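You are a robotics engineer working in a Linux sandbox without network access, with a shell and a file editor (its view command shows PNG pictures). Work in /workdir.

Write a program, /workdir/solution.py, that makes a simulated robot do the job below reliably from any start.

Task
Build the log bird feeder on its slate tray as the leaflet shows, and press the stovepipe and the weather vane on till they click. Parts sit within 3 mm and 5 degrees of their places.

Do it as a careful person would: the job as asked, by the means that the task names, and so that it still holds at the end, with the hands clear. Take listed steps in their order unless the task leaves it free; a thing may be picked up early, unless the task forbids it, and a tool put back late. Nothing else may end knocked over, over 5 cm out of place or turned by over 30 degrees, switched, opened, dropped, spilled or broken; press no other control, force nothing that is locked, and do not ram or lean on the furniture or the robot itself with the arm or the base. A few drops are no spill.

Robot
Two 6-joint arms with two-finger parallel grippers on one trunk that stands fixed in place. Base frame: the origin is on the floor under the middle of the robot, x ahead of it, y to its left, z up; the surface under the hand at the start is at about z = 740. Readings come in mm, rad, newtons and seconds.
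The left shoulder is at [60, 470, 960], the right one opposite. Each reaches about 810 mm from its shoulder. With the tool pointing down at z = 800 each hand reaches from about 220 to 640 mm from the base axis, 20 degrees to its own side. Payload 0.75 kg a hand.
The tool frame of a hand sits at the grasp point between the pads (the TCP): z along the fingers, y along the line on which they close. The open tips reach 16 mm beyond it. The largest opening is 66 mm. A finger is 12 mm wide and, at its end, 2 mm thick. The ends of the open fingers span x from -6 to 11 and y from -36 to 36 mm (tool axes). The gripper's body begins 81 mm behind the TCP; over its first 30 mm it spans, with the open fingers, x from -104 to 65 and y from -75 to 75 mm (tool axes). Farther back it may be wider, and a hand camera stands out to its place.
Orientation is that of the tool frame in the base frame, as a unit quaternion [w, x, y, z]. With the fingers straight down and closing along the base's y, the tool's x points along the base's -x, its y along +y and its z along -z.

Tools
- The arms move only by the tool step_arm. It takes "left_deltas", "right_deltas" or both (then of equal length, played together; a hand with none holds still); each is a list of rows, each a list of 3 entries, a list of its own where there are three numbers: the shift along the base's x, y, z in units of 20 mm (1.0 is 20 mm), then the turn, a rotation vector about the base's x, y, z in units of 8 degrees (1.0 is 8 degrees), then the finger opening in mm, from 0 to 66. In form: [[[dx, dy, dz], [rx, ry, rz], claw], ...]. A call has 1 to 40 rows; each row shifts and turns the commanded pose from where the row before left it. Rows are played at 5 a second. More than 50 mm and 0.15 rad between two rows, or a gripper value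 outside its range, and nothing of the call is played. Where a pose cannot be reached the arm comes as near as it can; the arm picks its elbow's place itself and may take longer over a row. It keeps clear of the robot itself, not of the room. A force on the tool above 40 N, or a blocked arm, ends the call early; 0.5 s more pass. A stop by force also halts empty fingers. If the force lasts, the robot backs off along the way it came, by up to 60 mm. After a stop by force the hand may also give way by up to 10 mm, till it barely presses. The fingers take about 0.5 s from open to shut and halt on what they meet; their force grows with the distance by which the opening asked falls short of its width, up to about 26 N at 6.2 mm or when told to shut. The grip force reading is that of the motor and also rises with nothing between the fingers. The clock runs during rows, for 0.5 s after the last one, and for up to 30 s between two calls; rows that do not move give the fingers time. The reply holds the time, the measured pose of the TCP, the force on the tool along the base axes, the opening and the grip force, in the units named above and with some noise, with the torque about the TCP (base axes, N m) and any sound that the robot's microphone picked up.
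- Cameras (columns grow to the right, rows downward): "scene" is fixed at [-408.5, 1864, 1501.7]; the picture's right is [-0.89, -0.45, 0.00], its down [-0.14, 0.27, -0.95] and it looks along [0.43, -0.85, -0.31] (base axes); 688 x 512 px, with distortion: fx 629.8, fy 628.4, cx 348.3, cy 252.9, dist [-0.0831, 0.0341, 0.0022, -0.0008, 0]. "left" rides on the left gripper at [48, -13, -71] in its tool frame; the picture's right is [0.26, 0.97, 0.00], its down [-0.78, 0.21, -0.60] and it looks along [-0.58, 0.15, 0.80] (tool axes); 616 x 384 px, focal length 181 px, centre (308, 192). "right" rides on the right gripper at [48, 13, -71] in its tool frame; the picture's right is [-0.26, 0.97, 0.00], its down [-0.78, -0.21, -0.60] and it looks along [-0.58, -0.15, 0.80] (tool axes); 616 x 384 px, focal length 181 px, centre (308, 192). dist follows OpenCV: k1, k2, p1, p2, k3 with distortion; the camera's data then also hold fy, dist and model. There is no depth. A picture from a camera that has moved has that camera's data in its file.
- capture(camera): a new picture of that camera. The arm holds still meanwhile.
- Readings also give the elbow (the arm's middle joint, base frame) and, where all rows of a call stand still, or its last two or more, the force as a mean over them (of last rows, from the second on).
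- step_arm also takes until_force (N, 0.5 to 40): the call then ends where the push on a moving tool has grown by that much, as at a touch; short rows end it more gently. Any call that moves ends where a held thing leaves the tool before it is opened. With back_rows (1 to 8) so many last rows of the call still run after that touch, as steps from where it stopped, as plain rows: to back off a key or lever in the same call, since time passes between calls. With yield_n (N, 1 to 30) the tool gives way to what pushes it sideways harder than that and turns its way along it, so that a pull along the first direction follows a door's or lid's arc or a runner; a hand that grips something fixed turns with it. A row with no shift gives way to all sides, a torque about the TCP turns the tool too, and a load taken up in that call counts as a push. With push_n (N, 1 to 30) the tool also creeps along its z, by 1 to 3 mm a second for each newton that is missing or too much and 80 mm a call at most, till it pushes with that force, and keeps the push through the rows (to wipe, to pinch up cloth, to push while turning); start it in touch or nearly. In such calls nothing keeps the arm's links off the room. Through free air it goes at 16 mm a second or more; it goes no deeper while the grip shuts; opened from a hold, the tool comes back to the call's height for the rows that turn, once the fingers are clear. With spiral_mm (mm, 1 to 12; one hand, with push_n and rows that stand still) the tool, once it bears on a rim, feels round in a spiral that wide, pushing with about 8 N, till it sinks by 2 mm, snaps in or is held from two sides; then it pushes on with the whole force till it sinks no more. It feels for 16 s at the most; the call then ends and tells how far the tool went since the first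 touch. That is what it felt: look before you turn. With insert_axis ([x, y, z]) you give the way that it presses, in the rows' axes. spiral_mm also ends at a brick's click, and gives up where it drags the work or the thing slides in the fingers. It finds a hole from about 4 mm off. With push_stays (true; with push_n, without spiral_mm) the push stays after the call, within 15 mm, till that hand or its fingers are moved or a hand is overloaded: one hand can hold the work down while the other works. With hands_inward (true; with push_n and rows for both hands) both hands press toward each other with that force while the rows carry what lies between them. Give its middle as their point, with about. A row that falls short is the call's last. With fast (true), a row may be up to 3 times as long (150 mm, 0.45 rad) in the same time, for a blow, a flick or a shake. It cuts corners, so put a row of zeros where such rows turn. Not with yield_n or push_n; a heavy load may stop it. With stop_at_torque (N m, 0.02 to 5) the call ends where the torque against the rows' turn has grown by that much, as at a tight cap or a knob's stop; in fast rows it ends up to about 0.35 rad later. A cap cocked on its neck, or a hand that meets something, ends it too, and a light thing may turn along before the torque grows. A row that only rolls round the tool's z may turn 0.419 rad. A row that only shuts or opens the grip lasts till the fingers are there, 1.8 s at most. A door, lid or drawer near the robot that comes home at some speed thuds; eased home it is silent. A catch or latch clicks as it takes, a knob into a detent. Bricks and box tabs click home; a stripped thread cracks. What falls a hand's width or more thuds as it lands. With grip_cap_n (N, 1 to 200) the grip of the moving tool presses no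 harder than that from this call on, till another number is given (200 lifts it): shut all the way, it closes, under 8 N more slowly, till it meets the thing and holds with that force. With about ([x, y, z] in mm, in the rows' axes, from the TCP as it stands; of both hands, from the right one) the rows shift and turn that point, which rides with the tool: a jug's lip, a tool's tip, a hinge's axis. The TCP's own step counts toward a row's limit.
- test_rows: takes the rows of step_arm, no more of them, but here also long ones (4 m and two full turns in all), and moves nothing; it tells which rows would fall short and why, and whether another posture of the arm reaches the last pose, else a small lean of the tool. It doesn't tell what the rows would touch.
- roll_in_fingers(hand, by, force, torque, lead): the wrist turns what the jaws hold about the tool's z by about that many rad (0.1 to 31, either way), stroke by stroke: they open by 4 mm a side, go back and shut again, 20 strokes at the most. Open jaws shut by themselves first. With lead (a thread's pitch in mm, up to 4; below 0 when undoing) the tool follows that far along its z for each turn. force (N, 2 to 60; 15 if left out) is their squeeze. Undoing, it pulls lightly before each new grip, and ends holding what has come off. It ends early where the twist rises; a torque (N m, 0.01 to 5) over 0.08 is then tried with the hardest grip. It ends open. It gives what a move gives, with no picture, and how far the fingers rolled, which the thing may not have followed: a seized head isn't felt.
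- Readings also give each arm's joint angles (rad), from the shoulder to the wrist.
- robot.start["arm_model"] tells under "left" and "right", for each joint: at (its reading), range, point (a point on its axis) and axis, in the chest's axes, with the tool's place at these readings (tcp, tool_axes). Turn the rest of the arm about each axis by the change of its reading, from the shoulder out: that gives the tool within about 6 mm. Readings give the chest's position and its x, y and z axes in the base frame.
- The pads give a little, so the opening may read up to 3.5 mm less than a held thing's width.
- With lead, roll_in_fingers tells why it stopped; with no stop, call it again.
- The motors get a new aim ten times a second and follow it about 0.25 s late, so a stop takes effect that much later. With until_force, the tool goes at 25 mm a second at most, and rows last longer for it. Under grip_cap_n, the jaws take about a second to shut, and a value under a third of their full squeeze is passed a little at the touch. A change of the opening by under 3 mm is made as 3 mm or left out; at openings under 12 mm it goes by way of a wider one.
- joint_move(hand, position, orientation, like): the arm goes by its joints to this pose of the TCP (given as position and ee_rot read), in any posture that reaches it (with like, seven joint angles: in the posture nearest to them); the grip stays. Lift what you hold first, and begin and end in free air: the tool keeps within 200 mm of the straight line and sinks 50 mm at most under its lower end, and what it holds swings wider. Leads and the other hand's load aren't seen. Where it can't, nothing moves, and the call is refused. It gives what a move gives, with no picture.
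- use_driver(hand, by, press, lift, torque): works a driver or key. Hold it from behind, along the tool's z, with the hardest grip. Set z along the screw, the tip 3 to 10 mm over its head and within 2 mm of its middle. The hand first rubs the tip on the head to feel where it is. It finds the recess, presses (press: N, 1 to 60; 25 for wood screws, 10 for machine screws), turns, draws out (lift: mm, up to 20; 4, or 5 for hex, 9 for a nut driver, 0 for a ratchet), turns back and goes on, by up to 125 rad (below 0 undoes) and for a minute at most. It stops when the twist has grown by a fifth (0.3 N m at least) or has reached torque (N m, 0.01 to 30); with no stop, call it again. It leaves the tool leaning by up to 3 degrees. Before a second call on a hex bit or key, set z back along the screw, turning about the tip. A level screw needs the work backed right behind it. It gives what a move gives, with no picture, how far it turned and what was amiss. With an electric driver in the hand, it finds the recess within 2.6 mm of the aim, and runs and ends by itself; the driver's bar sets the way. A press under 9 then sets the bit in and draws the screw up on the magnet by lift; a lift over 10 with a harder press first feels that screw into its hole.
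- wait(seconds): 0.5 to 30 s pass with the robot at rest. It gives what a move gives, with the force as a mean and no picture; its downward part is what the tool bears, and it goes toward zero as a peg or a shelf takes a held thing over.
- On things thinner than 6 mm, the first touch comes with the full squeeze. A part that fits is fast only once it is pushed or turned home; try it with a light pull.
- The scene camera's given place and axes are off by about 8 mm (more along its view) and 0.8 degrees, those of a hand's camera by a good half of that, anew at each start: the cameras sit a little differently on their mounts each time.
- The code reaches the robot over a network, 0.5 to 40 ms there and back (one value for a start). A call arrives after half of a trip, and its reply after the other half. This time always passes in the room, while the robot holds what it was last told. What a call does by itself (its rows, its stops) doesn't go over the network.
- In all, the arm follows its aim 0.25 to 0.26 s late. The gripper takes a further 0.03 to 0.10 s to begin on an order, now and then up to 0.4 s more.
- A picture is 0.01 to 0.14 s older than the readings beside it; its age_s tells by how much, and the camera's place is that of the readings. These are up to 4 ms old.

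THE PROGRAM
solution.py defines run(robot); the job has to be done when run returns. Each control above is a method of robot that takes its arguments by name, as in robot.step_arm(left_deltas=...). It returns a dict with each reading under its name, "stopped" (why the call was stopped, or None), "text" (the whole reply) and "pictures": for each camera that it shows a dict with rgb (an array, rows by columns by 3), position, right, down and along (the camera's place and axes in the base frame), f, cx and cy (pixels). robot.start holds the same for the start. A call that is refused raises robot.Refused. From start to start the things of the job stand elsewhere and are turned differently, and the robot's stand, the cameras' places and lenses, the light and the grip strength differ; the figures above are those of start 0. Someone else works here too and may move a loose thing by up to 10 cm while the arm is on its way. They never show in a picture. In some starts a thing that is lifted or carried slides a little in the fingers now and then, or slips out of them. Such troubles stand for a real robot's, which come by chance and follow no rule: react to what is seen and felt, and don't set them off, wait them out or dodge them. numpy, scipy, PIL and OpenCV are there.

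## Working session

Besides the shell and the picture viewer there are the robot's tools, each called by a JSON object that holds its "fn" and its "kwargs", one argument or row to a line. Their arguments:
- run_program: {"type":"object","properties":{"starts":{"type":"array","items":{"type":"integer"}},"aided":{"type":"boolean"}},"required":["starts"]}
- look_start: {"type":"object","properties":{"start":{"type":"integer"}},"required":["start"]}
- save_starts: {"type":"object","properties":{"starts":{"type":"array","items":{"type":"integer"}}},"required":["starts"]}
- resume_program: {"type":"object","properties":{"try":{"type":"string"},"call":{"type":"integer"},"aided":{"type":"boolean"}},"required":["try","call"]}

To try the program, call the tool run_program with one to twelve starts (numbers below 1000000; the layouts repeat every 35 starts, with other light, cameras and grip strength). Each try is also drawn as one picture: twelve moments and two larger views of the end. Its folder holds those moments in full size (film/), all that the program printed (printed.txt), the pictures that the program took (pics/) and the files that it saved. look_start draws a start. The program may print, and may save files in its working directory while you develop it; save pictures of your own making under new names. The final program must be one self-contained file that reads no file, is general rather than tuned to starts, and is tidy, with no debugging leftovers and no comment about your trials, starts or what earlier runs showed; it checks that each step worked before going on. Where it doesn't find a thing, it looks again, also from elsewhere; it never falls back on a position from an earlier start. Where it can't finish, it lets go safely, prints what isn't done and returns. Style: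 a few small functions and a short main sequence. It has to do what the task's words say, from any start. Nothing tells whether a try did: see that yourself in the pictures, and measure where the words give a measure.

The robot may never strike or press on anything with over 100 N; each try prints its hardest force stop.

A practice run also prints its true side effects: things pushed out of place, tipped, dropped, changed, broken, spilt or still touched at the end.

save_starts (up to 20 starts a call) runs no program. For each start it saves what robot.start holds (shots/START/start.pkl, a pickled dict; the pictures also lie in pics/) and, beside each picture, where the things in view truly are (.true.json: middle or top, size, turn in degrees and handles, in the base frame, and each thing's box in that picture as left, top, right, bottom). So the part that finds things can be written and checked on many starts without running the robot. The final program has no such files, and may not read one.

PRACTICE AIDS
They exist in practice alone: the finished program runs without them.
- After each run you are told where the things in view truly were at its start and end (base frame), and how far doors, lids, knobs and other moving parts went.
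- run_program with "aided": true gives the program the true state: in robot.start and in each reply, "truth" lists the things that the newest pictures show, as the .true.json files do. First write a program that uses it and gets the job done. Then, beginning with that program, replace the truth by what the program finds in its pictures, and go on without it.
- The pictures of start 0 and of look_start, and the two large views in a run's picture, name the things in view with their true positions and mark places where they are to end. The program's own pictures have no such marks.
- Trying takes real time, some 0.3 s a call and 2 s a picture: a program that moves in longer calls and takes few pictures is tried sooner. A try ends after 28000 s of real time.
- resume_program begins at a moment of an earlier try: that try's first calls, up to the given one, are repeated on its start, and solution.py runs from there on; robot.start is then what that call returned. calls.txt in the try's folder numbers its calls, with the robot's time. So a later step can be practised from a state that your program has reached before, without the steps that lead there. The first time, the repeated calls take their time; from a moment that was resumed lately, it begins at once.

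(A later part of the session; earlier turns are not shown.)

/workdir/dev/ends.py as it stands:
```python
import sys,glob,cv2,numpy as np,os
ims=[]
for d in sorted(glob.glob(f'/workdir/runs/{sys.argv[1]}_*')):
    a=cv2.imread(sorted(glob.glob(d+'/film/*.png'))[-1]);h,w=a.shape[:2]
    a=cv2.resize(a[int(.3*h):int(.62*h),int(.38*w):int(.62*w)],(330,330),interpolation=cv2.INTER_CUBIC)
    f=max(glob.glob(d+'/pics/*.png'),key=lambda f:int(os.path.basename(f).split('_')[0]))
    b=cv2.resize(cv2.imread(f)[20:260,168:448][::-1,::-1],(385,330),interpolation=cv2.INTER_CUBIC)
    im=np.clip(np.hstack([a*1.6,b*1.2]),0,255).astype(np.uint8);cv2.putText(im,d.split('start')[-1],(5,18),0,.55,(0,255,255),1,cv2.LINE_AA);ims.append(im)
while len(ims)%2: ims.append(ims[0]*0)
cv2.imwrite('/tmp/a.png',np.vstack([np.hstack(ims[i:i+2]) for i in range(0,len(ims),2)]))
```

{"fn": "run_program", "kwargs": {
  "starts": [7128,7129,7130,7131,7132,7133,7134,7135]
}}

```text
start 7128: the program ran to its end; ended at 1209 s after 558 calls; force stops 0; side effects: none; picture: runs/056_start7128/film.png
truly, at the start (base frame, mm): birch perch middle [305.0, -13.0, 746.0], turned 43.0 degrees; birch perch middle [335.0, 151.0, 746.0], turned -88.0 degrees; long log middle [313.0, 319.0, 752.0], turned 96.0 degrees; long log middle [450.0, 457.0, 752.0], turned 83.0 degrees; short log middle [558.0, 201.0, 752.0], turned 6.0 degrees; short log middle [252.0, 123.0, 752.0], turned -73.0 degrees; long log middle [394.0, 460.0, 752.0], turned -91.0 degrees; long log middle [616.0, 457.0, 752.0], turned -178.0 degrees; short log middle [380.0, 291.0, 752.0], turned -86.0 degrees; short log middle [454.0, 249.0, 752.0], turned -90.0 degrees; long log middle [498.0, 415.0, 752.0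], turned -90.0 degrees; long log middle [564.0, 339.0, 752.0], turned 82.0 degrees; short log middle [590.0, 40.0, 752.0], turned -64.0 degrees; short log middle [684.0, 305.0, 752.0], turned -82.0 degrees; red gable middle [435.0, -177.0, 789.0], turned -77.0 degrees; green gable middle [530.0, -148.0, 789.0], turned -70.0 degrees
truly, at the end (base frame, mm): birch perch middle [456.0, -43.0, 776.0], turned 0.0 degrees; birch perch middle [455.0, 143.0, 776.0], turned 180.0 degrees; long log middle [489.0, 49.0, 813.0], turned -90.0 degrees; long log middle [419.0, 50.0, 766.0], turned 90.0 degrees; short log middle [454.0, 95.0, 801.0], turned 0.0 degrees; short log middle [454.0, 5.0, 825.0], turned -180.0 degrees; long log middle [419.0, 51.0, 789.0], turned -90.0 degrees; long log middle [421.0, 50.0, 813.0], turned -90.0 degrees; short log middle [454.0, 96.0, 778.0], turned -180.0 degrees; short log middle [454.0, 5.0, 778.0], turned 0.0 degrees; long log middle [489.0, 51.0, 766.0], turned -90.0 degrees; long log middle [490.0, 51.0, 789.0], turned 90.0 degrees; short log middle [454.0, 5.0, 801.0], turned 0.0 degrees; short log middle [454.0, 96.0, 825.0], turned 0.0 degrees; red gable middle [420.0, 51.0, 875.0], turned 90.0 degrees; green gable middle [490.0, 50.0, 875.0], turned -90.0 degrees
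The roof sits 1.1 mm and 0.7 degrees off.
The pipe sits 1.3 mm and 0.8 degrees off.
The vane sits 0.3 mm and 0.6 degrees off.

start 7129: the program ran to its end; ended at 1145 s after 513 calls; force stops 0; side effects: none; picture: runs/056_start7129/film.png
truly, at the start (base frame, mm): birch perch middle [290.0, 9.0, 746.0], turned -90.0 degrees; birch perch middle [585.0, 47.0, 746.0], turned 111.0 degrees; long log middle [334.0, 480.0, 752.0], turned -90.0 degrees; long log middle [484.0, 526.0, 752.0], turned 102.0 degrees; short log middle [326.0, 330.0, 752.0], turned 85.0 degrees; short log middle [289.0, 193.0, 752.0], turned 112.0 degrees; long log middle [378.0, 398.0, 752.0], turned -90.0 degrees; long log middle [498.0, 371.0, 752.0], turned -18.0 degrees; short log middle [607.0, 183.0, 752.0], turned 97.0 degrees; short log middle [445.0, 251.0, 752.0], turned -100.0 degrees; long log middle [659.0, 449.0, 752.0], turned -66.0 degrees; long log middle [566.0, 522.0, 752.0], turned -109.0 degrees; short log middle [533.0, 236.0, 752.0], turned -76.0 degrees; short log middle [673.0, 306.0, 752.0], turned 149.0 degrees; red gable middle [508.0, -197.0, 789.0], turned -61.0 degrees; green gable middle [587.0, -182.0, 789.0], turned -94.0 degrees
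truly, at the end (base frame, mm): birch perch middle [455.0, -44.0, 776.0], turned 180.0 degrees; birch perch middle [455.0, 143.0, 776.0], turned -180.0 degrees; long log middle [490.0, 49.0, 813.0], turned -90.0 degrees; long log middle [419.0, 49.0, 789.0], turned 90.0 degrees; short log middle [455.0, 4.0, 801.0], turned 0.0 degrees; short log middle [456.0, 94.0, 778.0], turned -180.0 degrees; long log middle [421.0, 49.0, 766.0], turned -90.0 degrees; long log middle [490.0, 49.0, 789.0], turned 90.0 degrees; short log middle [456.0, 95.0, 825.0], turned -180.0 degrees; short log middle [456.0, 94.0, 801.0], turned -180.0 degrees; long log middle [420.0, 50.0, 813.0], turned -90.0 degrees; long log middle [490.0, 50.0, 766.0], turned -90.0 degrees; short log middle [456.0, 4.0, 778.0], turned 0.0 degrees; short log middle [455.0, 5.0, 825.0], turned -180.0 degrees; red gable middle [420.0, 49.0, 875.0], turned 90.0 degrees; green gable middle [491.0, 49.0, 875.0], turned -90.0 degrees
The roof sits 0.6 mm and 1.2 degrees off.
The pipe sits 0.8 mm and 0.2 degrees off.
The vane sits 0.5 mm and 0.7 degrees off.

start 7130: the program ran to its end; ended at 1198 s after 555 calls; force stops 0; side effects: none; picture: runs/056_start7130/film.png
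truly, at the start (base frame, mm): birch perch middle [257.0, 120.0, 746.0], turned 66.0 degrees; birch perch middle [313.0, 29.0, 746.0], turned -85.0 degrees; long log middle [252.0, 404.0, 752.0], turned -76.0 degrees; long log middle [321.0, 454.0, 752.0], turned -79.0 degrees; short log middle [264.0, 256.0, 752.0], turned -96.0 degrees; short log middle [338.0, 204.0, 752.0], turned -94.0 degrees; long log middle [375.0, 453.0, 752.0], turned -90.0 degrees; long log middle [422.0, 404.0, 752.0], turned -96.0 degrees; short log middle [384.0, 255.0, 752.0], turned -89.0 degrees; short log middle [350.0, 12.0, 752.0], turned -89.0 degrees; long log middle [534.0, 328.0, 752.0], turned -106.0 degrees; long log middle [605.0, 496.0, 752.0], turned -93.0 degrees; short log middle [610.0, 334.0, 752.0], turned -81.0 degrees; short log middle [435.0, 257.0, 752.0], turned 90.0 degrees; red gable middle [518.0, -193.0, 789.0], turned -97.0 degrees; green gable middle [584.0, -132.0, 789.0], turned -102.0 degrees
truly, at the end (base frame, mm): birch perch middle [456.0, 143.0, 776.0], turned 180.0 degrees; birch perch middle [455.0, -43.0, 776.0], turned 0.0 degrees; long log middle [491.0, 49.0, 813.0], turned 90.0 degrees; long log middle [421.0, 49.0, 813.0], turned 90.0 degrees; short log middle [456.0, 4.0, 825.0], turned -180.0 degrees; short log middle [456.0, 4.0, 801.0], turned -179.0 degrees; long log middle [490.0, 50.0, 789.0], turned 90.0 degrees; long log middle [421.0, 50.0, 766.0], turned -90.0 degrees; short log middle [457.0, 95.0, 778.0], turned 180.0 degrees; short log middle [457.0, 94.0, 825.0], turned 180.0 degrees; long log middle [491.0, 50.0, 766.0], turned -90.0 degrees; long log middle [422.0, 50.0, 789.0], turned 90.0 degrees; short log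 middle [456.0, 95.0, 801.0], turned 0.0 degrees; short log middle [456.0, 5.0, 778.0], turned -179.0 degrees; red gable middle [421.0, 49.0, 875.0], turned -91.0 degrees; shingled roof middle [456.0, 49.0, 882.0], turned -90.0 degrees
The roof sits 0.9 mm and 1.2 degrees off.
The pipe sits 0.2 mm and 0.3 degrees off.
The vane sits 0.6 mm and 1.7 degrees off.

start 7131: the program ran to its end; ended at 1339 s after 614 calls; force stops 0; side effects: none; picture: runs/056_start7131/film.png
truly, at the start (base frame, mm): birch perch middle [291.0, -111.0, 746.0], turned -54.0 degrees; birch perch middle [568.0, -77.0, 746.0], turned 82.0 degrees; long log middle [260.0, 345.0, 752.0], turned -71.0 degrees; long log middle [336.0, 413.0, 752.0], turned 86.0 degrees; short log middle [262.0, 85.0, 752.0], turned -77.0 degrees; short log middle [337.0, 150.0, 752.0], turned -97.0 degrees; long log middle [392.0, 389.0, 752.0], turned 85.0 degrees; long log middle [440.0, 332.0, 752.0], turned -92.0 degrees; short log middle [384.0, 155.0, 752.0], turned -89.0 degrees; short log middle [538.0, 138.0, 752.0], turned -123.0 degrees; long log middle [494.0, 287.0, 752.0], turned -90.0 degrees; long log middle [540.0, 355.0, 752.0], turned -92.0 degrees; short log middle [755.0, 335.0, 752.0], turned 75.0 degrees; short log middle [612.0, 141.0, 752.0], turned 92.0 degrees; red gable middle [432.0, -262.0, 789.0], turned -88.0 degrees; green gable middle [526.0, -314.0, 789.0], turned -114.0 degrees
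truly, at the end (base frame, mm): birch perch middle [453.0, -141.0, 776.0], turned -180.0 degrees; birch perch middle [454.0, 45.0, 776.0], turned 180.0 degrees; long log middle [418.0, -46.0, 813.0], turned 90.0 degrees; long log middle [488.0, -47.0, 813.0], turned 90.0 degrees; short log middle [454.0, -92.0, 778.0], turned 180.0 degrees; short log middle [453.0, -2.0, 778.0], turned 180.0 degrees; long log middle [488.0, -47.0, 766.0], turned 89.0 degrees; long log middle [419.0, -47.0, 766.0], turned -90.0 degrees; short log middle [454.0, -92.0, 801.0], turned 180.0 degrees; short log middle [454.0, -2.0, 801.0], turned 0.0 degrees; long log middle [418.0, -47.0, 789.0], turned -91.0 degrees; long log middle [489.0, -47.0, 789.0], turned -91.0 degrees; short log middle [453.0, -2.0, 825.0], turned 180.0 degrees; short log middle [454.0, -93.0, 825.0], turned 0.0 degrees; red gable middle [418.0, -48.0, 875.0], turned -90.0 degrees; green gable middle [489.0, -47.0, 875.0], turned 89.0 degrees
The roof sits 0.8 mm and 1.0 degrees off.
The pipe sits 0.7 mm and 0.6 degrees off.
The vane sits 0.4 mm and 0.4 degrees off.

start 7132: the program ran to its end; ended at 1388 s after 629 calls; force stops 0; side effects: none; picture: runs/056_start7132/film.png
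truly, at the start (base frame, mm): birch perch middle [283.0, -56.0, 746.0], turned 97.0 degrees; birch perch middle [387.0, -21.0, 746.0], turned -97.0 degrees; long log middle [281.0, 386.0, 752.0], turned -88.0 degrees; long log middle [354.0, 415.0, 752.0], turned 115.0 degrees; short log middle [306.0, 99.0, 752.0], turned -111.0 degrees; short log middle [367.0, 150.0, 752.0], turned -94.0 degrees; long log middle [447.0, 371.0, 752.0], turned -88.0 degrees; long log middle [567.0, 345.0, 752.0], turned -89.0 degrees; short log middle [442.0, 198.0, 752.0], turned -97.0 degrees; short log middle [501.0, 197.0, 752.0], turned -82.0 degrees; long log middle [672.0, 491.0, 752.0], turned -171.0 degrees; long log middle [648.0, 358.0, 752.0], turned 90.0 degrees; short log middle [565.0, 194.0, 752.0], turned -87.0 degrees; short log middle [652.0, 148.0, 752.0], turned -81.0 degrees; red gable middle [525.0, -212.0, 789.0], turned -92.0 degrees; green gable middle [628.0, -211.0, 789.0], turned -93.0 degrees
truly, at the end (base frame, mm): birch perch middle [505.0, -93.0, 776.0], turned -180.0 degrees; birch perch middle [506.0, 93.0, 776.0], turned 0.0 degrees; long log middle [540.0, -1.0, 789.0], turned -90.0 degrees; long log middle [471.0, -1.0, 766.0], turned -90.0 degrees; short log middle [505.0, -46.0, 778.0], turned 180.0 degrees; short log middle [504.0, -46.0, 801.0], turned 180.0 degrees; long log middle [541.0, -1.0, 766.0], turned -91.0 degrees; long log middle [471.0, -1.0, 789.0], turned -90.0 degrees; short log middle [506.0, 44.0, 778.0], turned 0.0 degrees; short log middle [505.0, 44.0, 801.0], turned 0.0 degrees; long log middle [540.0, -1.0, 813.0], turned -90.0 degrees; long log middle [469.0, 0.0, 813.0], turned 90.0 degrees; short log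 middle [505.0, -46.0, 825.0], turned 0.0 degrees; short log middle [506.0, 44.0, 825.0], turned 0.0 degrees; shingled roof middle [506.0, 0.0, 882.0], turned -89.0 degrees; stovepipe middle [541.0, 0.0, 936.0], turned -156.0 degrees
The roof sits 0.7 mm and 0.9 degrees off.
The pipe sits 0.6 mm and 0.2 degrees off.
The vane sits 0.7 mm and 0.4 degrees off.

start 7133: the program ran to its end; ended at 1156 s after 528 calls; force stops 0; side effects: none; picture: runs/056_start7133/film.png
truly, at the start (base frame, mm): birch perch middle [597.0, 35.0, 746.0], turned 106.0 degrees; birch perch middle [280.0, 52.0, 746.0], turned -102.0 degrees; long log middle [274.0, 399.0, 752.0], turned -85.0 degrees; long log middle [334.0, 443.0, 752.0], turned -97.0 degrees; short log middle [266.0, 253.0, 752.0], turned -98.0 degrees; short log middle [324.0, 274.0, 752.0], turned -92.0 degrees; long log middle [392.0, 432.0, 752.0], turned -92.0 degrees; long log middle [438.0, 422.0, 752.0], turned -87.0 degrees; short log middle [383.0, 268.0, 752.0], turned -87.0 degrees; short log middle [430.0, 262.0, 752.0], turned 94.0 degrees; long log middle [527.0, 489.0, 752.0], turned -115.0 degrees; long log middle [752.0, 463.0, 752.0], turned -44.0 degrees; short log middle [589.0, 199.0, 752.0], turned -94.0 degrees; short log middle [610.0, 339.0, 752.0], turned 75.0 degrees; red gable middle [453.0, -154.0, 789.0], turned -101.0 degrees; green gable middle [538.0, -206.0, 789.0], turned -76.0 degrees
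truly, at the end (base frame, mm): birch perch middle [455.0, 143.0, 776.0], turned -180.0 degrees; birch perch middle [455.0, -43.0, 776.0], turned -180.0 degrees; long log middle [491.0, 49.0, 813.0], turned 90.0 degrees; long log middle [420.0, 49.0, 789.0], turned -90.0 degrees; short log middle [456.0, 94.0, 801.0], turned 180.0 degrees; short log middle [454.0, 4.0, 778.0], turned 180.0 degrees; long log middle [490.0, 49.0, 766.0], turned 90.0 degrees; long log middle [419.0, 51.0, 766.0], turned -90.0 degrees; short log middle [456.0, 4.0, 801.0], turned 180.0 degrees; short log middle [454.0, 94.0, 778.0], turned 180.0 degrees; long log middle [490.0, 49.0, 789.0], turned -90.0 degrees; long log middle [421.0, 51.0, 813.0], turned -90.0 degrees; short log middle [456.0, 4.0, 825.0], turned 0.0 degrees; short log middle [456.0, 94.0, 825.0], turned 0.0 degrees; red gable middle [419.0, 49.0, 875.0], turned -90.0 degrees; shingled roof middle [455.0, 49.0, 882.0], turned -90.0 degrees
The roof sits 0.6 mm and 1.0 degrees off.
The pipe sits 0.6 mm and 0.7 degrees off.
The vane sits 0.5 mm and 0.4 degrees off.

start 7134: the program ran to its end; ended at 1309 s after 603 calls; force stops 0; side effects: none; picture: runs/056_start7134/film.png
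truly, at the start (base frame, mm): birch perch middle [305.0, -30.0, 746.0], turned -102.0 degrees; birch perch middle [367.0, -69.0, 746.0], turned -79.0 degrees; long log middle [307.0, 309.0, 752.0], turned -80.0 degrees; long log middle [363.0, 359.0, 752.0], turned -87.0 degrees; short log middle [299.0, 164.0, 752.0], turned -106.0 degrees; short log middle [366.0, 181.0, 752.0], turned 84.0 degrees; long log middle [433.0, 341.0, 752.0], turned -79.0 degrees; long log middle [499.0, 349.0, 752.0], turned -98.0 degrees; short log middle [486.0, 185.0, 752.0], turned -43.0 degrees; short log middle [385.0, 499.0, 752.0], turned 147.0 degrees; long log middle [550.0, 357.0, 752.0], turned -88.0 degrees; long log middle [639.0, 147.0, 752.0], turned 103.0 degrees; short log middle [680.0, 292.0, 752.0], turned 153.0 degrees; short log middle [677.0, 415.0, 752.0], turned -118.0 degrees; red gable middle [447.0, -209.0, 789.0], turned -92.0 degrees; green gable middle [585.0, -230.0, 789.0], turned -70.0 degrees
truly, at the end (base frame, mm): birch perch middle [505.0, -94.0, 776.0], turned 180.0 degrees; birch perch middle [504.0, 93.0, 776.0], turned 0.0 degrees; long log middle [540.0, -1.0, 789.0], turned 90.0 degrees; long log middle [469.0, -1.0, 766.0], turned 90.0 degrees; short log middle [505.0, -45.0, 778.0], turned -180.0 degrees; short log middle [505.0, 44.0, 778.0], turned 0.0 degrees; long log middle [540.0, -1.0, 766.0], turned 89.0 degrees; long log middle [470.0, -1.0, 789.0], turned -90.0 degrees; short log middle [506.0, -45.0, 801.0], turned 180.0 degrees; short log middle [506.0, 44.0, 801.0], turned 0.0 degrees; long log middle [539.0, -1.0, 813.0], turned -90.0 degrees; long log middle [471.0, -1.0, 813.0], turned 90.0 degrees; short log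 middle [504.0, -44.0, 825.0], turned 180.0 degrees; red gable middle [469.0, 0.0, 875.0], turned -90.0 degrees; shingled roof middle [505.0, 0.0, 882.0], turned -90.0 degrees; stovepipe middle [541.0, 0.0, 936.0], turned -143.0 degrees
The roof sits 0.9 mm and 0.8 degrees off.
The pipe sits 0.5 mm and 1.4 degrees off.
The vane sits 0.6 mm and 0.7 degrees off.

start 7135: the program ran to its end; ended at 1113 s after 536 calls; force stops 0; side effects: none; picture: runs/056_start7135/film.png
truly, at the start (base frame, mm): birch perch middle [260.0, 18.0, 746.0], turned -107.0 degrees; birch perch middle [315.0, 15.0, 746.0], turned -86.0 degrees; long log middle [476.0, 216.0, 752.0], turned -119.0 degrees; long log middle [289.0, 361.0, 752.0], turned -58.0 degrees; short log middle [296.0, 219.0, 752.0], turned -102.0 degrees; short log middle [350.0, 219.0, 752.0], turned 88.0 degrees; long log middle [372.0, 382.0, 752.0], turned -82.0 degrees; long log middle [433.0, 409.0, 752.0], turned 80.0 degrees; short log middle [352.0, -8.0, 752.0], turned -86.0 degrees; short log middle [592.0, 31.0, 752.0], turned -80.0 degrees; long log middle [498.0, 377.0, 752.0], turned -89.0 degrees; long log middle [634.0, 342.0, 752.0], turned 143.0 degrees; short log middle [598.0, 448.0, 752.0], turned 171.0 degrees; short log middle [684.0, 215.0, 752.0], turned 178.0 degrees; red gable middle [459.0, -244.0, 789.0], turned -94.0 degrees; green gable middle [529.0, -211.0, 789.0], turned -109.0 degrees
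truly, at the end (base frame, mm): birch perch middle [454.0, 92.0, 776.0], turned 0.0 degrees; birch perch middle [456.0, -93.0, 776.0], turned 0.0 degrees; long log middle [490.0, -1.0, 813.0], turned -90.0 degrees; long log middle [490.0, -1.0, 789.0], turned 89.0 degrees; short log middle [456.0, -46.0, 801.0], turned 180.0 degrees; short log middle [456.0, 44.0, 778.0], turned 0.0 degrees; long log middle [420.0, -1.0, 766.0], turned 90.0 degrees; long log middle [421.0, -1.0, 789.0], turned 90.0 degrees; short log middle [455.0, -45.0, 778.0], turned 180.0 degrees; short log middle [456.0, 44.0, 825.0], turned 0.0 degrees; long log middle [490.0, -1.0, 766.0], turned -90.0 degrees; long log middle [421.0, -1.0, 813.0], turned 90.0 degrees; short log middle [456.0, 44.0, 801.0], turned 180.0 degrees; short log middle [454.0, -46.0, 825.0], turned 179.0 degrees; red gable middle [419.0, -1.0, 875.0], turned 90.0 degrees; shingled roof middle [455.0, 0.0, 882.0], turned -89.0 degrees
The roof sits 0.5 mm and 0.9 degrees off.
The pipe is not seen well.
The vane sits 0.5 mm and 1.1 degrees off.
```

```bash
cd /workdir; cmp solution.py dev/final_c.py && echo same; python dev/ends.py 056
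```

```text
same
```

View /tmp/a.png

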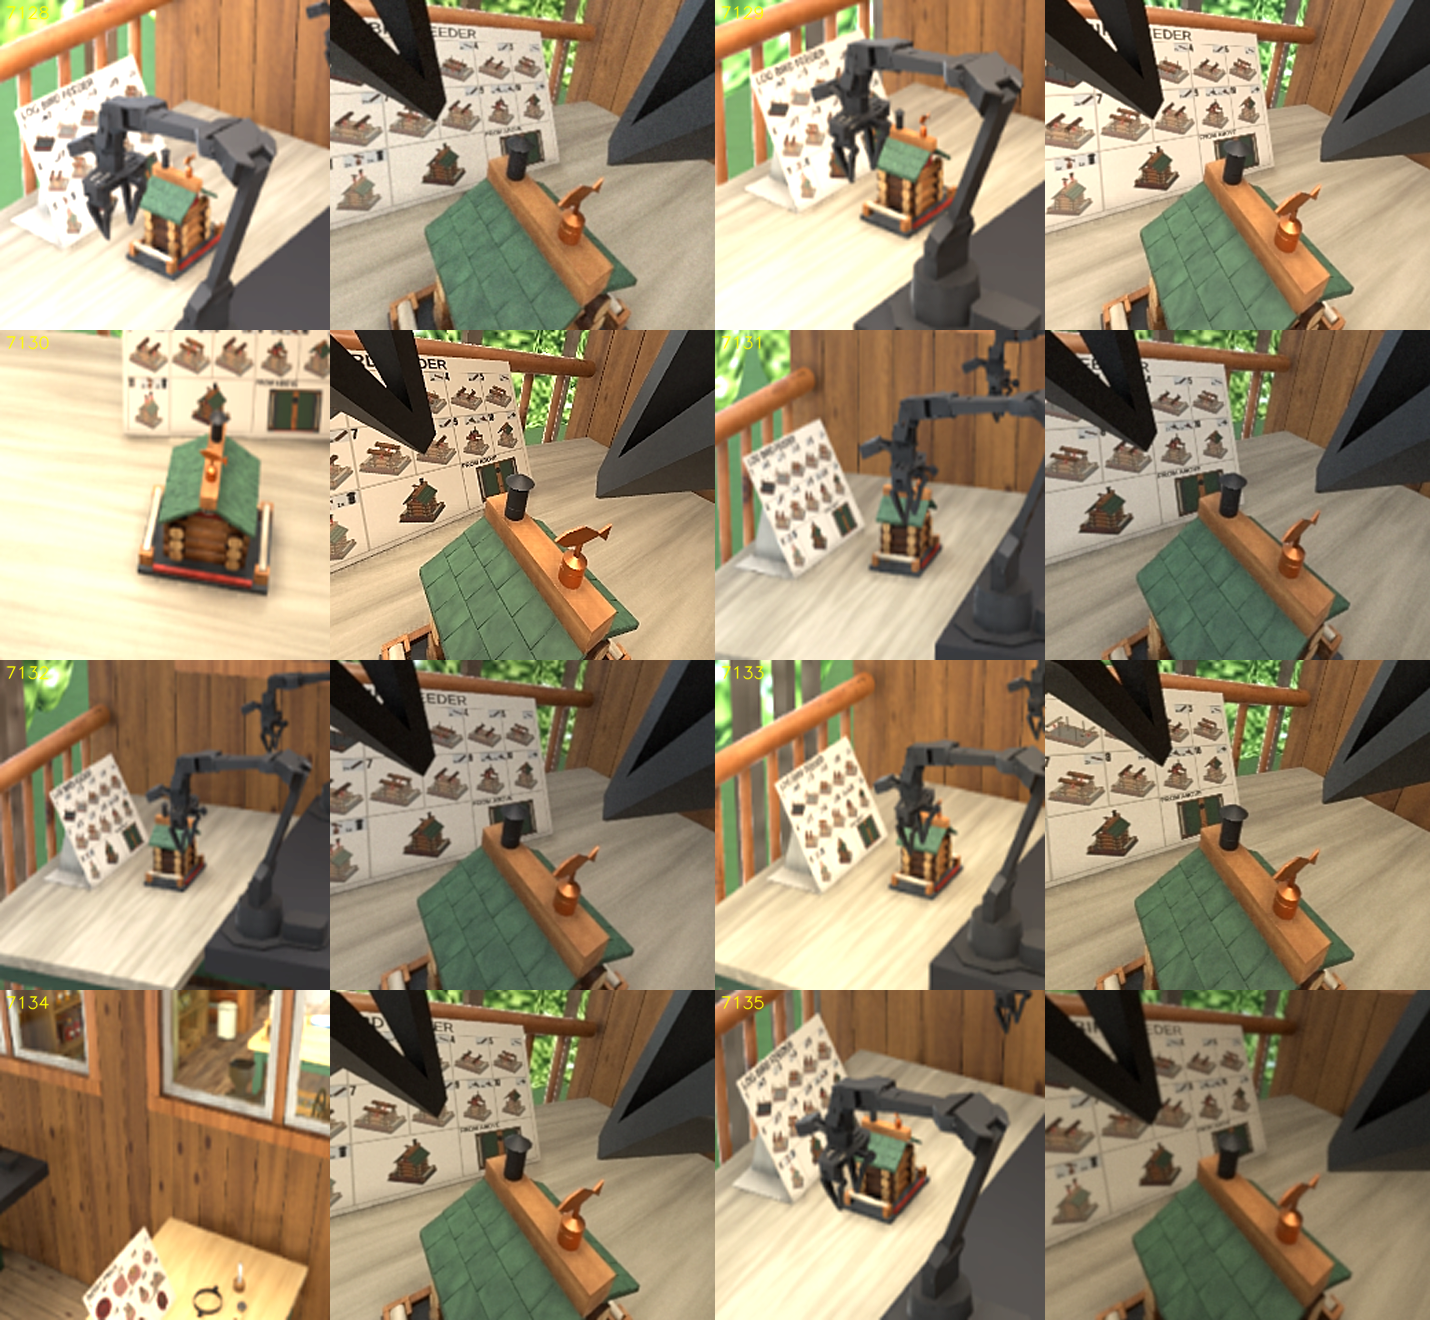

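```bash
cd /workdir; cmp solution.py dev/final_c.py && echo same; wc -l solution.py; ls -d */056_start7135 056_start7135 2>/dev/null; ls
```

```text
same
1908 solution.py
runs/056_start7135
dev
pics
runs
shots
solution.py
start0
```

```bash
cd /workdir; cat dev/zoomat.py; cat dev/raw.py | head -30
```

```text
import json,glob,os,cv2,numpy as np,sys
run='/workdir/runs/'+sys.argv[1];P=np.array(eval(sys.argv[2]),float);ims=[]
for n in sys.argv[3:]:
    f=glob.glob(f'{run}/pics/{int(n):03d}_[lr]*.png')[0];j=json.load(open(f[:-4]+'.json'))
    d=P-np.array(j['position']);z=d@j['along']
    u,v=j['cx']+j['f']*(d@j['right'])/z,j['cy']+j['f']*(d@j['down'])/z
    r=85*181/z;s=240/r
    a=cv2.warpAffine(cv2.imread(f),np.array([[-s,0,240+s*u],[0,-s,170+s*v]]),(480,340),flags=cv2.INTER_CUBIC)
    a=np.clip(a*1.6,0,255).astype(np.uint8);cv2.putText(a,n,(5,18),0,.55,(0,255,255),1,cv2.LINE_AA);ims.append(a)
while len(ims)%3: ims.append(ims[0]*0)
cv2.imwrite('/tmp/a.png',np.vstack([np.hstack(ims[i:i+3]) for i in range(0,len(ims),3)]))
import sys,glob,cv2,numpy as np,os
run=sys.argv[1];a,b=int(sys.argv[2]),int(sys.argv[3])
fs=sorted([f for f in glob.glob(f'/workdir/runs/{run}/pics/*.png') if a<=int(os.path.basename(f).split('_')[0])<=b],key=lambda f:int(os.path.basename(f).split('_')[0]))
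ims=[]
for f in fs:
    im=np.ascontiguousarray(np.clip(cv2.imread(f)[0:290,128:488][::-1,::-1]*1.3,0,255).astype(np.uint8));cv2.putText(im,os.path.basename(f)[:-4],(5,18),0,.55,(0,255,255),1,cv2.LINE_AA);ims.append(im)
c=4
while len(ims)%c: ims.append(ims[0]*0)
cv2.imwrite('/tmp/a.png',np.vstack([np.hstack(ims[i:i+c]) for i in range(0,len(ims),c)]));print(len(fs))
```

{"fn": "run_program", "kwargs": {
  "starts": [7136,7137,7138,7139,7140,7141,7142,7143]
}}

```text
start 7136: the program ran to its end; ended at 1195 s after 547 calls; force stops 0; side effects: none; picture: runs/057_start7136/film.png
truly, at the start (base frame, mm): birch perch middle [311.0, 3.0, 746.0], turned -76.0 degrees; birch perch middle [268.0, 131.0, 746.0], turned -48.0 degrees; long log middle [256.0, 430.0, 752.0], turned -77.0 degrees; long log middle [322.0, 435.0, 752.0], turned -95.0 degrees; short log middle [245.0, 273.0, 752.0], turned -75.0 degrees; short log middle [317.0, 264.0, 752.0], turned -101.0 degrees; long log middle [382.0, 438.0, 752.0], turned -86.0 degrees; long log middle [478.0, 410.0, 752.0], turned -79.0 degrees; short log middle [396.0, 280.0, 752.0], turned -90.0 degrees; short log middle [447.0, 249.0, 752.0], turned -97.0 degrees; long log middle [682.0, 279.0, 752.0], turned -38.0 degrees; long log middle [710.0, 411.0, 752.0], turned 127.0 degrees; short log middle [494.0, 241.0, 752.0], turned -90.0 degrees; short log middle [557.0, 269.0, 752.0], turned -80.0 degrees; red gable middle [443.0, -193.0, 789.0], turned -89.0 degrees; green gable middle [503.0, -141.0, 789.0], turned -90.0 degrees
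truly, at the end (base frame, mm): birch perch middle [455.0, -44.0, 776.0], turned -180.0 degrees; birch perch middle [455.0, 143.0, 776.0], turned 0.0 degrees; long log middle [420.0, 49.0, 789.0], turned 90.0 degrees; long log middle [420.0, 49.0, 813.0], turned 90.0 degrees; short log middle [454.0, 95.0, 825.0], turned 180.0 degrees; short log middle [454.0, 4.0, 778.0], turned 180.0 degrees; long log middle [419.0, 49.0, 766.0], turned 90.0 degrees; long log middle [489.0, 49.0, 766.0], turned -90.0 degrees; short log middle [454.0, 95.0, 801.0], turned 180.0 degrees; short log middle [455.0, 4.0, 825.0], turned 0.0 degrees; long log middle [489.0, 51.0, 789.0], turned -90.0 degrees; long log middle [490.0, 49.0, 813.0], turned 90.0 degrees; short log middle [454.0, 94.0, 778.0], turned 180.0 degrees; short log middle [455.0, 4.0, 801.0], turned 0.0 degrees; red gable middle [419.0, 49.0, 875.0], turned 90.0 degrees; green gable middle [490.0, 49.0, 875.0], turned -90.0 degrees
The roof sits 0.7 mm and 1.0 degrees off.
The pipe sits 0.6 mm and 0.5 degrees off.
The vane sits 0.4 mm and 1.2 degrees off.

start 7137: the program ran to its end; ended at 3908 s after 1590 calls; force stops 0; side effects: none; picture: runs/057_start7137/film.png
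truly, at the start (base frame, mm): birch perch middle [299.0, -36.0, 746.0], turned -100.0 degrees; birch perch middle [368.0, -67.0, 746.0], turned -75.0 degrees; long log middle [341.0, 427.0, 752.0], turned -83.0 degrees; long log middle [439.0, 388.0, 752.0], turned -93.0 degrees; short log middle [300.0, 167.0, 752.0], turned -104.0 degrees; short log middle [373.0, 175.0, 752.0], turned -109.0 degrees; long log middle [675.0, 362.0, 752.0], turned -114.0 degrees; long log middle [501.0, 385.0, 752.0], turned -90.0 degrees; short log middle [439.0, 207.0, 752.0], turned -94.0 degrees; short log middle [498.0, 214.0, 752.0], turned -101.0 degrees; long log middle [554.0, 350.0, 752.0], turned 88.0 degrees; long log middle [603.0, 370.0, 752.0], turned -96.0 degrees; short log middle [595.0, 200.0, 752.0], turned -102.0 degrees; short log middle [623.0, 56.0, 752.0], turned -88.0 degrees; red gable middle [509.0, -224.0, 789.0], turned -91.0 degrees; green gable middle [564.0, -234.0, 789.0], turned -101.0 degrees
truly, at the end (base frame, mm): birch perch middle [503.0, 95.0, 776.0], turned 0.0 degrees; long log middle [468.0, 2.0, 766.0], turned 91.0 degrees; short log middle [505.0, -43.0, 778.0], turned -179.0 degrees; short log middle [503.0, 47.0, 802.0], turned 1.0 degrees; long log middle [468.0, 2.0, 814.0], turned -89.0 degrees; short log middle [504.0, -43.0, 802.0], turned 0.0 degrees; short log middle [503.0, 47.0, 778.0], turned 1.0 degrees; long log middle [468.0, 2.0, 790.0], turned -89.0 degrees; long log middle [538.0, 3.0, 814.0], turned -89.0 degrees; short log middle [505.0, -42.0, 826.0], turned 1.0 degrees; short log middle [651.0, 33.0, 752.0], turned -112.0 degrees; red gable middle [509.0, -224.0, 789.0], turned -91.0 degrees; green gable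 middle [564.0, -234.0, 789.0], turned -101.0 degrees; shingled roof middle [380.0, -300.0, 773.0], turned -164.0 degrees; stovepipe middle [697.0, -236.0, 751.0], turned -14.0 degrees; fish weather vane middle [625.0, -455.0, 748.0], turned -179.0 degrees
Stopped, because no short log was found. Not done: short log, green gable, red gable, roof, pipe, vane.

start 7138: the program ran to its end; ended at 1304 s after 618 calls; force stops 0; side effects: none; picture: runs/057_start7138/film.png
truly, at the start (base frame, mm): birch perch middle [240.0, -58.0, 746.0], turned 87.0 degrees; birch perch middle [332.0, -46.0, 746.0], turned 117.0 degrees; long log middle [243.0, 300.0, 752.0], turned -85.0 degrees; long log middle [296.0, 405.0, 752.0], turned -88.0 degrees; short log middle [293.0, 120.0, 752.0], turned 160.0 degrees; short log middle [307.0, 224.0, 752.0], turned -91.0 degrees; long log middle [375.0, 406.0, 752.0], turned -90.0 degrees; long log middle [427.0, 403.0, 752.0], turned -89.0 degrees; short log middle [388.0, 261.0, 752.0], turned -98.0 degrees; short log middle [569.0, 222.0, 752.0], turned -75.0 degrees; long log middle [494.0, 362.0, 752.0], turned 95.0 degrees; long log middle [566.0, 503.0, 752.0], turned 105.0 degrees; short log middle [738.0, 332.0, 752.0], turned -83.0 degrees; short log middle [582.0, 61.0, 752.0], turned -118.0 degrees; red gable middle [456.0, -150.0, 789.0], turned -90.0 degrees; green gable middle [579.0, -167.0, 789.0], turned -97.0 degrees
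truly, at the end (base frame, mm): birch perch middle [456.0, 143.0, 776.0], turned 0.0 degrees; birch perch middle [455.0, -44.0, 776.0], turned 0.0 degrees; long log middle [421.0, 49.0, 813.0], turned -90.0 degrees; long log middle [491.0, 49.0, 813.0], turned 90.0 degrees; short log middle [455.0, 94.0, 778.0], turned 0.0 degrees; short log middle [456.0, 4.0, 801.0], turned 180.0 degrees; long log middle [491.0, 49.0, 789.0], turned 90.0 degrees; long log middle [490.0, 49.0, 766.0], turned -90.0 degrees; short log middle [456.0, 94.0, 801.0], turned 180.0 degrees; short log middle [456.0, 4.0, 778.0], turned 0.0 degrees; long log middle [421.0, 49.0, 789.0], turned 90.0 degrees; long log middle [420.0, 50.0, 766.0], turned 90.0 degrees; short log middle [456.0, 4.0, 825.0], turned -180.0 degrees; short log middle [456.0, 94.0, 825.0], turned 180.0 degrees; red gable middle [421.0, 49.0, 875.0], turned -90.0 degrees; green gable middle [490.0, 49.0, 875.0], turned -89.0 degrees
The roof sits 0.6 mm and 0.9 degrees off.
The pipe sits 0.6 mm and 0.2 degrees off.
The vane sits 0.4 mm and 0.8 degrees off.

start 7139: the program ran to its end; ended at 1297 s after 611 calls; force stops 0; side effects: none; picture: runs/057_start7139/film.png
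truly, at the start (base frame, mm): birch perch middle [255.0, 23.0, 746.0], turned 23.0 degrees; birch perch middle [518.0, -274.0, 746.0], turned 81.0 degrees; long log middle [206.0, 210.0, 752.0], turned -95.0 degrees; long log middle [279.0, 355.0, 752.0], turned -93.0 degrees; short log middle [251.0, -97.0, 752.0], turned 148.0 degrees; short log middle [273.0, 159.0, 752.0], turned -85.0 degrees; long log middle [335.0, 329.0, 752.0], turned -87.0 degrees; long log middle [395.0, 330.0, 752.0], turned -101.0 degrees; short log middle [327.0, 189.0, 752.0], turned -95.0 degrees; short log middle [379.0, 186.0, 752.0], turned -81.0 degrees; long log middle [709.0, 243.0, 752.0], turned -65.0 degrees; long log middle [474.0, 308.0, 752.0], turned -71.0 degrees; short log middle [463.0, 138.0, 752.0], turned -55.0 degrees; short log middle [581.0, 199.0, 752.0], turned 115.0 degrees; red gable middle [371.0, -257.0, 789.0], turned -122.0 degrees; green gable middle [462.0, -276.0, 789.0], turned -81.0 degrees
truly, at the end (base frame, mm): birch perch middle [405.0, -143.0, 776.0], turned 0.0 degrees; birch perch middle [404.0, 43.0, 776.0], turned -180.0 degrees; long log middle [371.0, -50.0, 813.0], turned 90.0 degrees; long log middle [371.0, -51.0, 789.0], turned 90.0 degrees; short log middle [406.0, -95.0, 778.0], turned 0.0 degrees; short log middle [406.0, -94.0, 801.0], turned -180.0 degrees; long log middle [370.0, -50.0, 766.0], turned 89.0 degrees; long log middle [440.0, -50.0, 789.0], turned 90.0 degrees; short log middle [406.0, -6.0, 778.0], turned 180.0 degrees; long log middle [441.0, -49.0, 813.0], turned -90.0 degrees; long log middle [441.0, -49.0, 766.0], turned -90.0 degrees; short log middle [406.0, -94.0, 825.0], turned 0.0 degrees; red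 gable middle [371.0, -50.0, 875.0], turned -90.0 degrees; green gable middle [441.0, -51.0, 875.0], turned 90.0 degrees; shingled roof middle [406.0, -50.0, 882.0], turned -91.0 degrees; stovepipe middle [441.0, -51.0, 936.0], turned -117.0 degrees
The roof sits 1.4 mm and 0.7 degrees off.
The pipe sits 0.4 mm and 1.0 degrees off.
The vane sits 0.3 mm and 0.7 degrees off.

start 7140: the program ran to its end; ended at 1401 s after 624 calls; force stops 0; side effects: none; picture: runs/057_start7140/film.png
truly, at the start (base frame, mm): birch perch middle [348.0, -11.0, 746.0], turned -175.0 degrees; birch perch middle [645.0, -124.0, 746.0], turned -91.0 degrees; long log middle [316.0, 353.0, 752.0], turned -72.0 degrees; long log middle [388.0, 349.0, 752.0], turned -94.0 degrees; short log middle [340.0, 234.0, 752.0], turned 178.0 degrees; short log middle [319.0, 80.0, 752.0], turned 108.0 degrees; long log middle [437.0, 363.0, 752.0], turned -95.0 degrees; long log middle [491.0, 365.0, 752.0], turned -92.0 degrees; short log middle [436.0, 204.0, 752.0], turned -90.0 degrees; short log middle [518.0, 217.0, 752.0], turned -47.0 degrees; long log middle [562.0, 489.0, 752.0], turned -159.0 degrees; long log middle [657.0, 404.0, 752.0], turned -3.0 degrees; short log middle [647.0, 322.0, 752.0], turned -179.0 degrees; short log middle [634.0, 120.0, 752.0], turned 101.0 degrees; red gable middle [503.0, -202.0, 789.0], turned -83.0 degrees; green gable middle [593.0, -194.0, 789.0], turned -91.0 degrees
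truly, at the end (base frame, mm): birch perch middle [506.0, -94.0, 776.0], turned 179.0 degrees; birch perch middle [509.0, 92.0, 776.0], turned 179.0 degrees; long log middle [474.0, -2.0, 789.0], turned 89.0 degrees; long log middle [473.0, -1.0, 766.0], turned 88.0 degrees; short log middle [508.0, -47.0, 801.0], turned 179.0 degrees; short log middle [509.0, -46.0, 778.0], turned -1.0 degrees; long log middle [543.0, -1.0, 789.0], turned -90.0 degrees; long log middle [544.0, -2.0, 766.0], turned 89.0 degrees; short log middle [510.0, 44.0, 778.0], turned -1.0 degrees; short log middle [509.0, -47.0, 825.0], turned -1.0 degrees; long log middle [543.0, -2.0, 813.0], turned -91.0 degrees; long log middle [474.0, -1.0, 813.0], turned -91.0 degrees; short log middle [510.0, 43.0, 801.0], turned 180.0 degrees; short log middle [510.0, 43.0, 825.0], turned 179.0 degrees; red gable middle [473.0, -2.0, 875.0], turned -90.0 degrees; shingled roof middle [508.0, -2.0, 882.0], turned -91.0 degrees
The roof sits 0.4 mm and 0.8 degrees off.
The pipe sits 0.6 mm and 1.3 degrees off.
The vane sits 0.5 mm and 1.5 degrees off.

start 7141: the program ran to its end; ended at 3368 s after 1397 calls; force stops 0; side effects: none; picture: runs/057_start7141/film.png
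truly, at the start (base frame, mm): birch perch middle [304.0, -19.0, 746.0], turned 81.0 degrees; birch perch middle [363.0, 28.0, 746.0], turned -98.0 degrees; long log middle [321.0, 413.0, 752.0], turned -92.0 degrees; long log middle [363.0, 368.0, 752.0], turned -91.0 degrees; short log middle [313.0, 170.0, 752.0], turned 69.0 degrees; short log middle [385.0, 188.0, 752.0], turned -83.0 degrees; long log middle [434.0, 352.0, 752.0], turned -79.0 degrees; long log middle [546.0, 338.0, 752.0], turned -74.0 degrees; short log middle [485.0, 205.0, 752.0], turned -89.0 degrees; short log middle [637.0, 49.0, 752.0], turned -117.0 degrees; long log middle [713.0, 271.0, 752.0], turned 84.0 degrees; long log middle [637.0, 418.0, 752.0], turned 94.0 degrees; short log middle [565.0, 189.0, 752.0], turned 88.0 degrees; short log middle [618.0, 264.0, 752.0], turned -78.0 degrees; red gable middle [510.0, -197.0, 789.0], turned -88.0 degrees; green gable middle [581.0, -247.0, 789.0], turned -84.0 degrees
truly, at the end (base frame, mm): birch perch middle [502.0, -91.0, 776.0], turned 180.0 degrees; birch perch middle [504.0, 94.0, 776.0], turned 0.0 degrees; long log middle [468.0, 2.0, 790.0], turned 90.0 degrees; long log middle [468.0, 2.0, 766.0], turned 90.0 degrees; short log middle [503.0, -43.0, 778.0], turned 0.0 degrees; short log middle [503.0, -43.0, 802.0], turned 0.0 degrees; long log middle [538.0, 2.0, 766.0], turned -90.0 degrees; long log middle [538.0, 1.0, 790.0], turned -90.0 degrees; short log middle [503.0, 47.0, 778.0], turned 0.0 degrees; short log middle [637.0, 49.0, 752.0], turned -117.0 degrees; long log middle [789.0, 257.0, 752.0], turned 81.0 degrees; long log middle [538.0, 2.0, 814.0], turned 90.0 degrees; short log middle [503.0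, 47.0, 802.0], turned 180.0 degrees; short log middle [618.0, 264.0, 752.0], turned -78.0 degrees; red gable middle [510.0, -197.0, 789.0], turned -88.0 degrees; green gable middle [581.0, -247.0, 789.0], turned -84.0 degrees
Stopped, because no long log was found. Not done: long log, short log, short log, green gable, red gable, roof, pipe, vane.

start 7142: the program ran to its end; ended at 1146 s after 534 calls; force stops 0; side effects: none; picture: runs/057_start7142/film.png
truly, at the start (base frame, mm): birch perch middle [258.0, 23.0, 746.0], turned -111.0 degrees; birch perch middle [324.0, 80.0, 746.0], turned 81.0 degrees; long log middle [267.0, 429.0, 752.0], turned -84.0 degrees; long log middle [315.0, 432.0, 752.0], turned -89.0 degrees; short log middle [258.0, 273.0, 752.0], turned -113.0 degrees; short log middle [324.0, 225.0, 752.0], turned -94.0 degrees; long log middle [361.0, 404.0, 752.0], turned -95.0 degrees; long log middle [441.0, 399.0, 752.0], turned -88.0 degrees; short log middle [391.0, 254.0, 752.0], turned -74.0 degrees; short log middle [591.0, 130.0, 752.0], turned -47.0 degrees; long log middle [543.0, 446.0, 752.0], turned 84.0 degrees; long log middle [542.0, 288.0, 752.0], turned -93.0 degrees; short log middle [453.0, 248.0, 752.0], turned -83.0 degrees; short log middle [642.0, 396.0, 752.0], turned 82.0 degrees; red gable middle [459.0, -147.0, 789.0], turned -91.0 degrees; green gable middle [516.0, -164.0, 789.0], turned -88.0 degrees
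truly, at the end (base frame, mm): birch perch middle [454.0, 143.0, 776.0], turned 180.0 degrees; birch perch middle [454.0, -43.0, 776.0], turned 0.0 degrees; long log middle [420.0, 51.0, 813.0], turned 90.0 degrees; long log middle [489.0, 49.0, 813.0], turned 90.0 degrees; short log middle [455.0, 4.0, 825.0], turned 0.0 degrees; short log middle [455.0, 4.0, 778.0], turned 180.0 degrees; long log middle [420.0, 50.0, 789.0], turned 90.0 degrees; long log middle [490.0, 49.0, 789.0], turned -90.0 degrees; long log middle [419.0, 50.0, 766.0], turned 90.0 degrees; long log middle [491.0, 50.0, 766.0], turned -90.0 degrees; short log middle [454.0, 4.0, 801.0], turned 0.0 degrees; shingled roof middle [455.0, 49.0, 882.0], turned -90.0 degrees; stovepipe middle [490.0, 49.0, 936.0], turned -68.0 degrees; fish weather vane middle [419.0, 49.0, 938.0], turned -90.0 degrees
The roof sits 1.3 mm and 1.0 degrees off.
The pipe sits 0.3 mm and 1.2 degrees off.
The vane sits 0.4 mm and 0.9 degrees off.

start 7143: the program ran to its end; ended at 1233 s after 586 calls; force stops 0; side effects: none; picture: runs/057_start7143/film.png
truly, at the start (base frame, mm): birch perch middle [358.0, -109.0, 746.0], turned -88.0 degrees; birch perch middle [324.0, -29.0, 746.0], turned -87.0 degrees; long log middle [268.0, 316.0, 752.0], turned -78.0 degrees; long log middle [331.0, 346.0, 752.0], turned -90.0 degrees; short log middle [247.0, -100.0, 752.0], turned -105.0 degrees; short log middle [276.0, 142.0, 752.0], turned 43.0 degrees; long log middle [392.0, 339.0, 752.0], turned -85.0 degrees; long log middle [446.0, 271.0, 752.0], turned -85.0 degrees; short log middle [380.0, 147.0, 752.0], turned -108.0 degrees; short log middle [602.0, -43.0, 752.0], turned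 57.0 degrees; long log middle [498.0, 315.0, 752.0], turned -90.0 degrees; long log middle [555.0, 315.0, 752.0], turned -88.0 degrees; short log middle [713.0, 238.0, 752.0], turned -75.0 degrees; short log middle [611.0, 138.0, 752.0], turned -77.0 degrees; red gable middle [475.0, -253.0, 789.0], turned -90.0 degrees; green gable middle [613.0, -246.0, 789.0], turned -84.0 degrees
truly, at the end (base frame, mm): birch perch middle [456.0, 43.0, 776.0], turned 0.0 degrees; birch perch middle [455.0, -143.0, 776.0], turned 180.0 degrees; long log middle [490.0, -50.0, 813.0], turned 89.0 degrees; long log middle [421.0, -51.0, 789.0], turned 89.0 degrees; short log middle [456.0, -95.0, 825.0], turned 0.0 degrees; short log middle [456.0, -95.0, 801.0], turned 0.0 degrees; long log middle [491.0, -51.0, 766.0], turned -91.0 degrees; long log middle [421.0, -50.0, 766.0], turned -91.0 degrees; short log middle [456.0, -6.0, 778.0], turned 0.0 degrees; short log middle [457.0, -95.0, 778.0], turned 0.0 degrees; long log middle [490.0, -50.0, 789.0], turned -90.0 degrees; long log middle [421.0, -51.0, 813.0], turned -91.0 degrees; short log middle [455.0, -6.0, 801.0], turned 0.0 degrees; red gable middle [421.0, -51.0, 875.0], turned -90.0 degrees; shingled roof middle [456.0, -51.0, 882.0], turned -90.0 degrees; stovepipe middle [490.0, -52.0, 936.0], turned -110.0 degrees
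The roof sits 0.7 mm and 1.0 degrees off.
The pipe sits 1.4 mm and 0.5 degrees off.
The vane sits 0.5 mm and 1.0 degrees off.
```

```bash
cd /workdir; cat runs/057_start7137/printed.txt | cut -c1-220 | head -40; echo ----; cat runs/057_start7141/printed.txt | cut -c1-220 | head -40; ls runs/057_start7137 runs/057_start7137/pics | head -30; wc -l dev/src/*
```

```text
Stopped, because no short log was found. Not done: short log, green gable, red gable, roof, pipe, vane.
----
Stopped, because no long log was found. Not done: long log, short log, short log, green gable, red gable, roof, pipe, vane.
runs/057_start7137:
calls.txt
film
film.png
pics
printed.txt
solution.py

runs/057_start7137/pics:
000_left.json
000_left.png
000_right.json
000_right.png
000_scene.json
000_scene.png
006_left.json
006_left.png
009_left.json
009_left.png
012_left.json
012_left.png
015_left.json
015_left.png
017_left.json
017_left.png
021_left.json
021_left.png
024_left.json
024_left.png
028_right.json
    38 dev/src/00_head.py
   136 dev/src/10_geometry.py
   101 dev/src/15_parts.py
   161 dev/src/20_vision.py
   213 dev/src/25_search.py
   272 dev/src/30_arm.py
    86 dev/src/40_setup.py
   152 dev/src/45_site.py
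   241 dev/src/50_plan.py
   459 dev/src/60_handle.py
    62 dev/src/70_main.py
  1921 total
```

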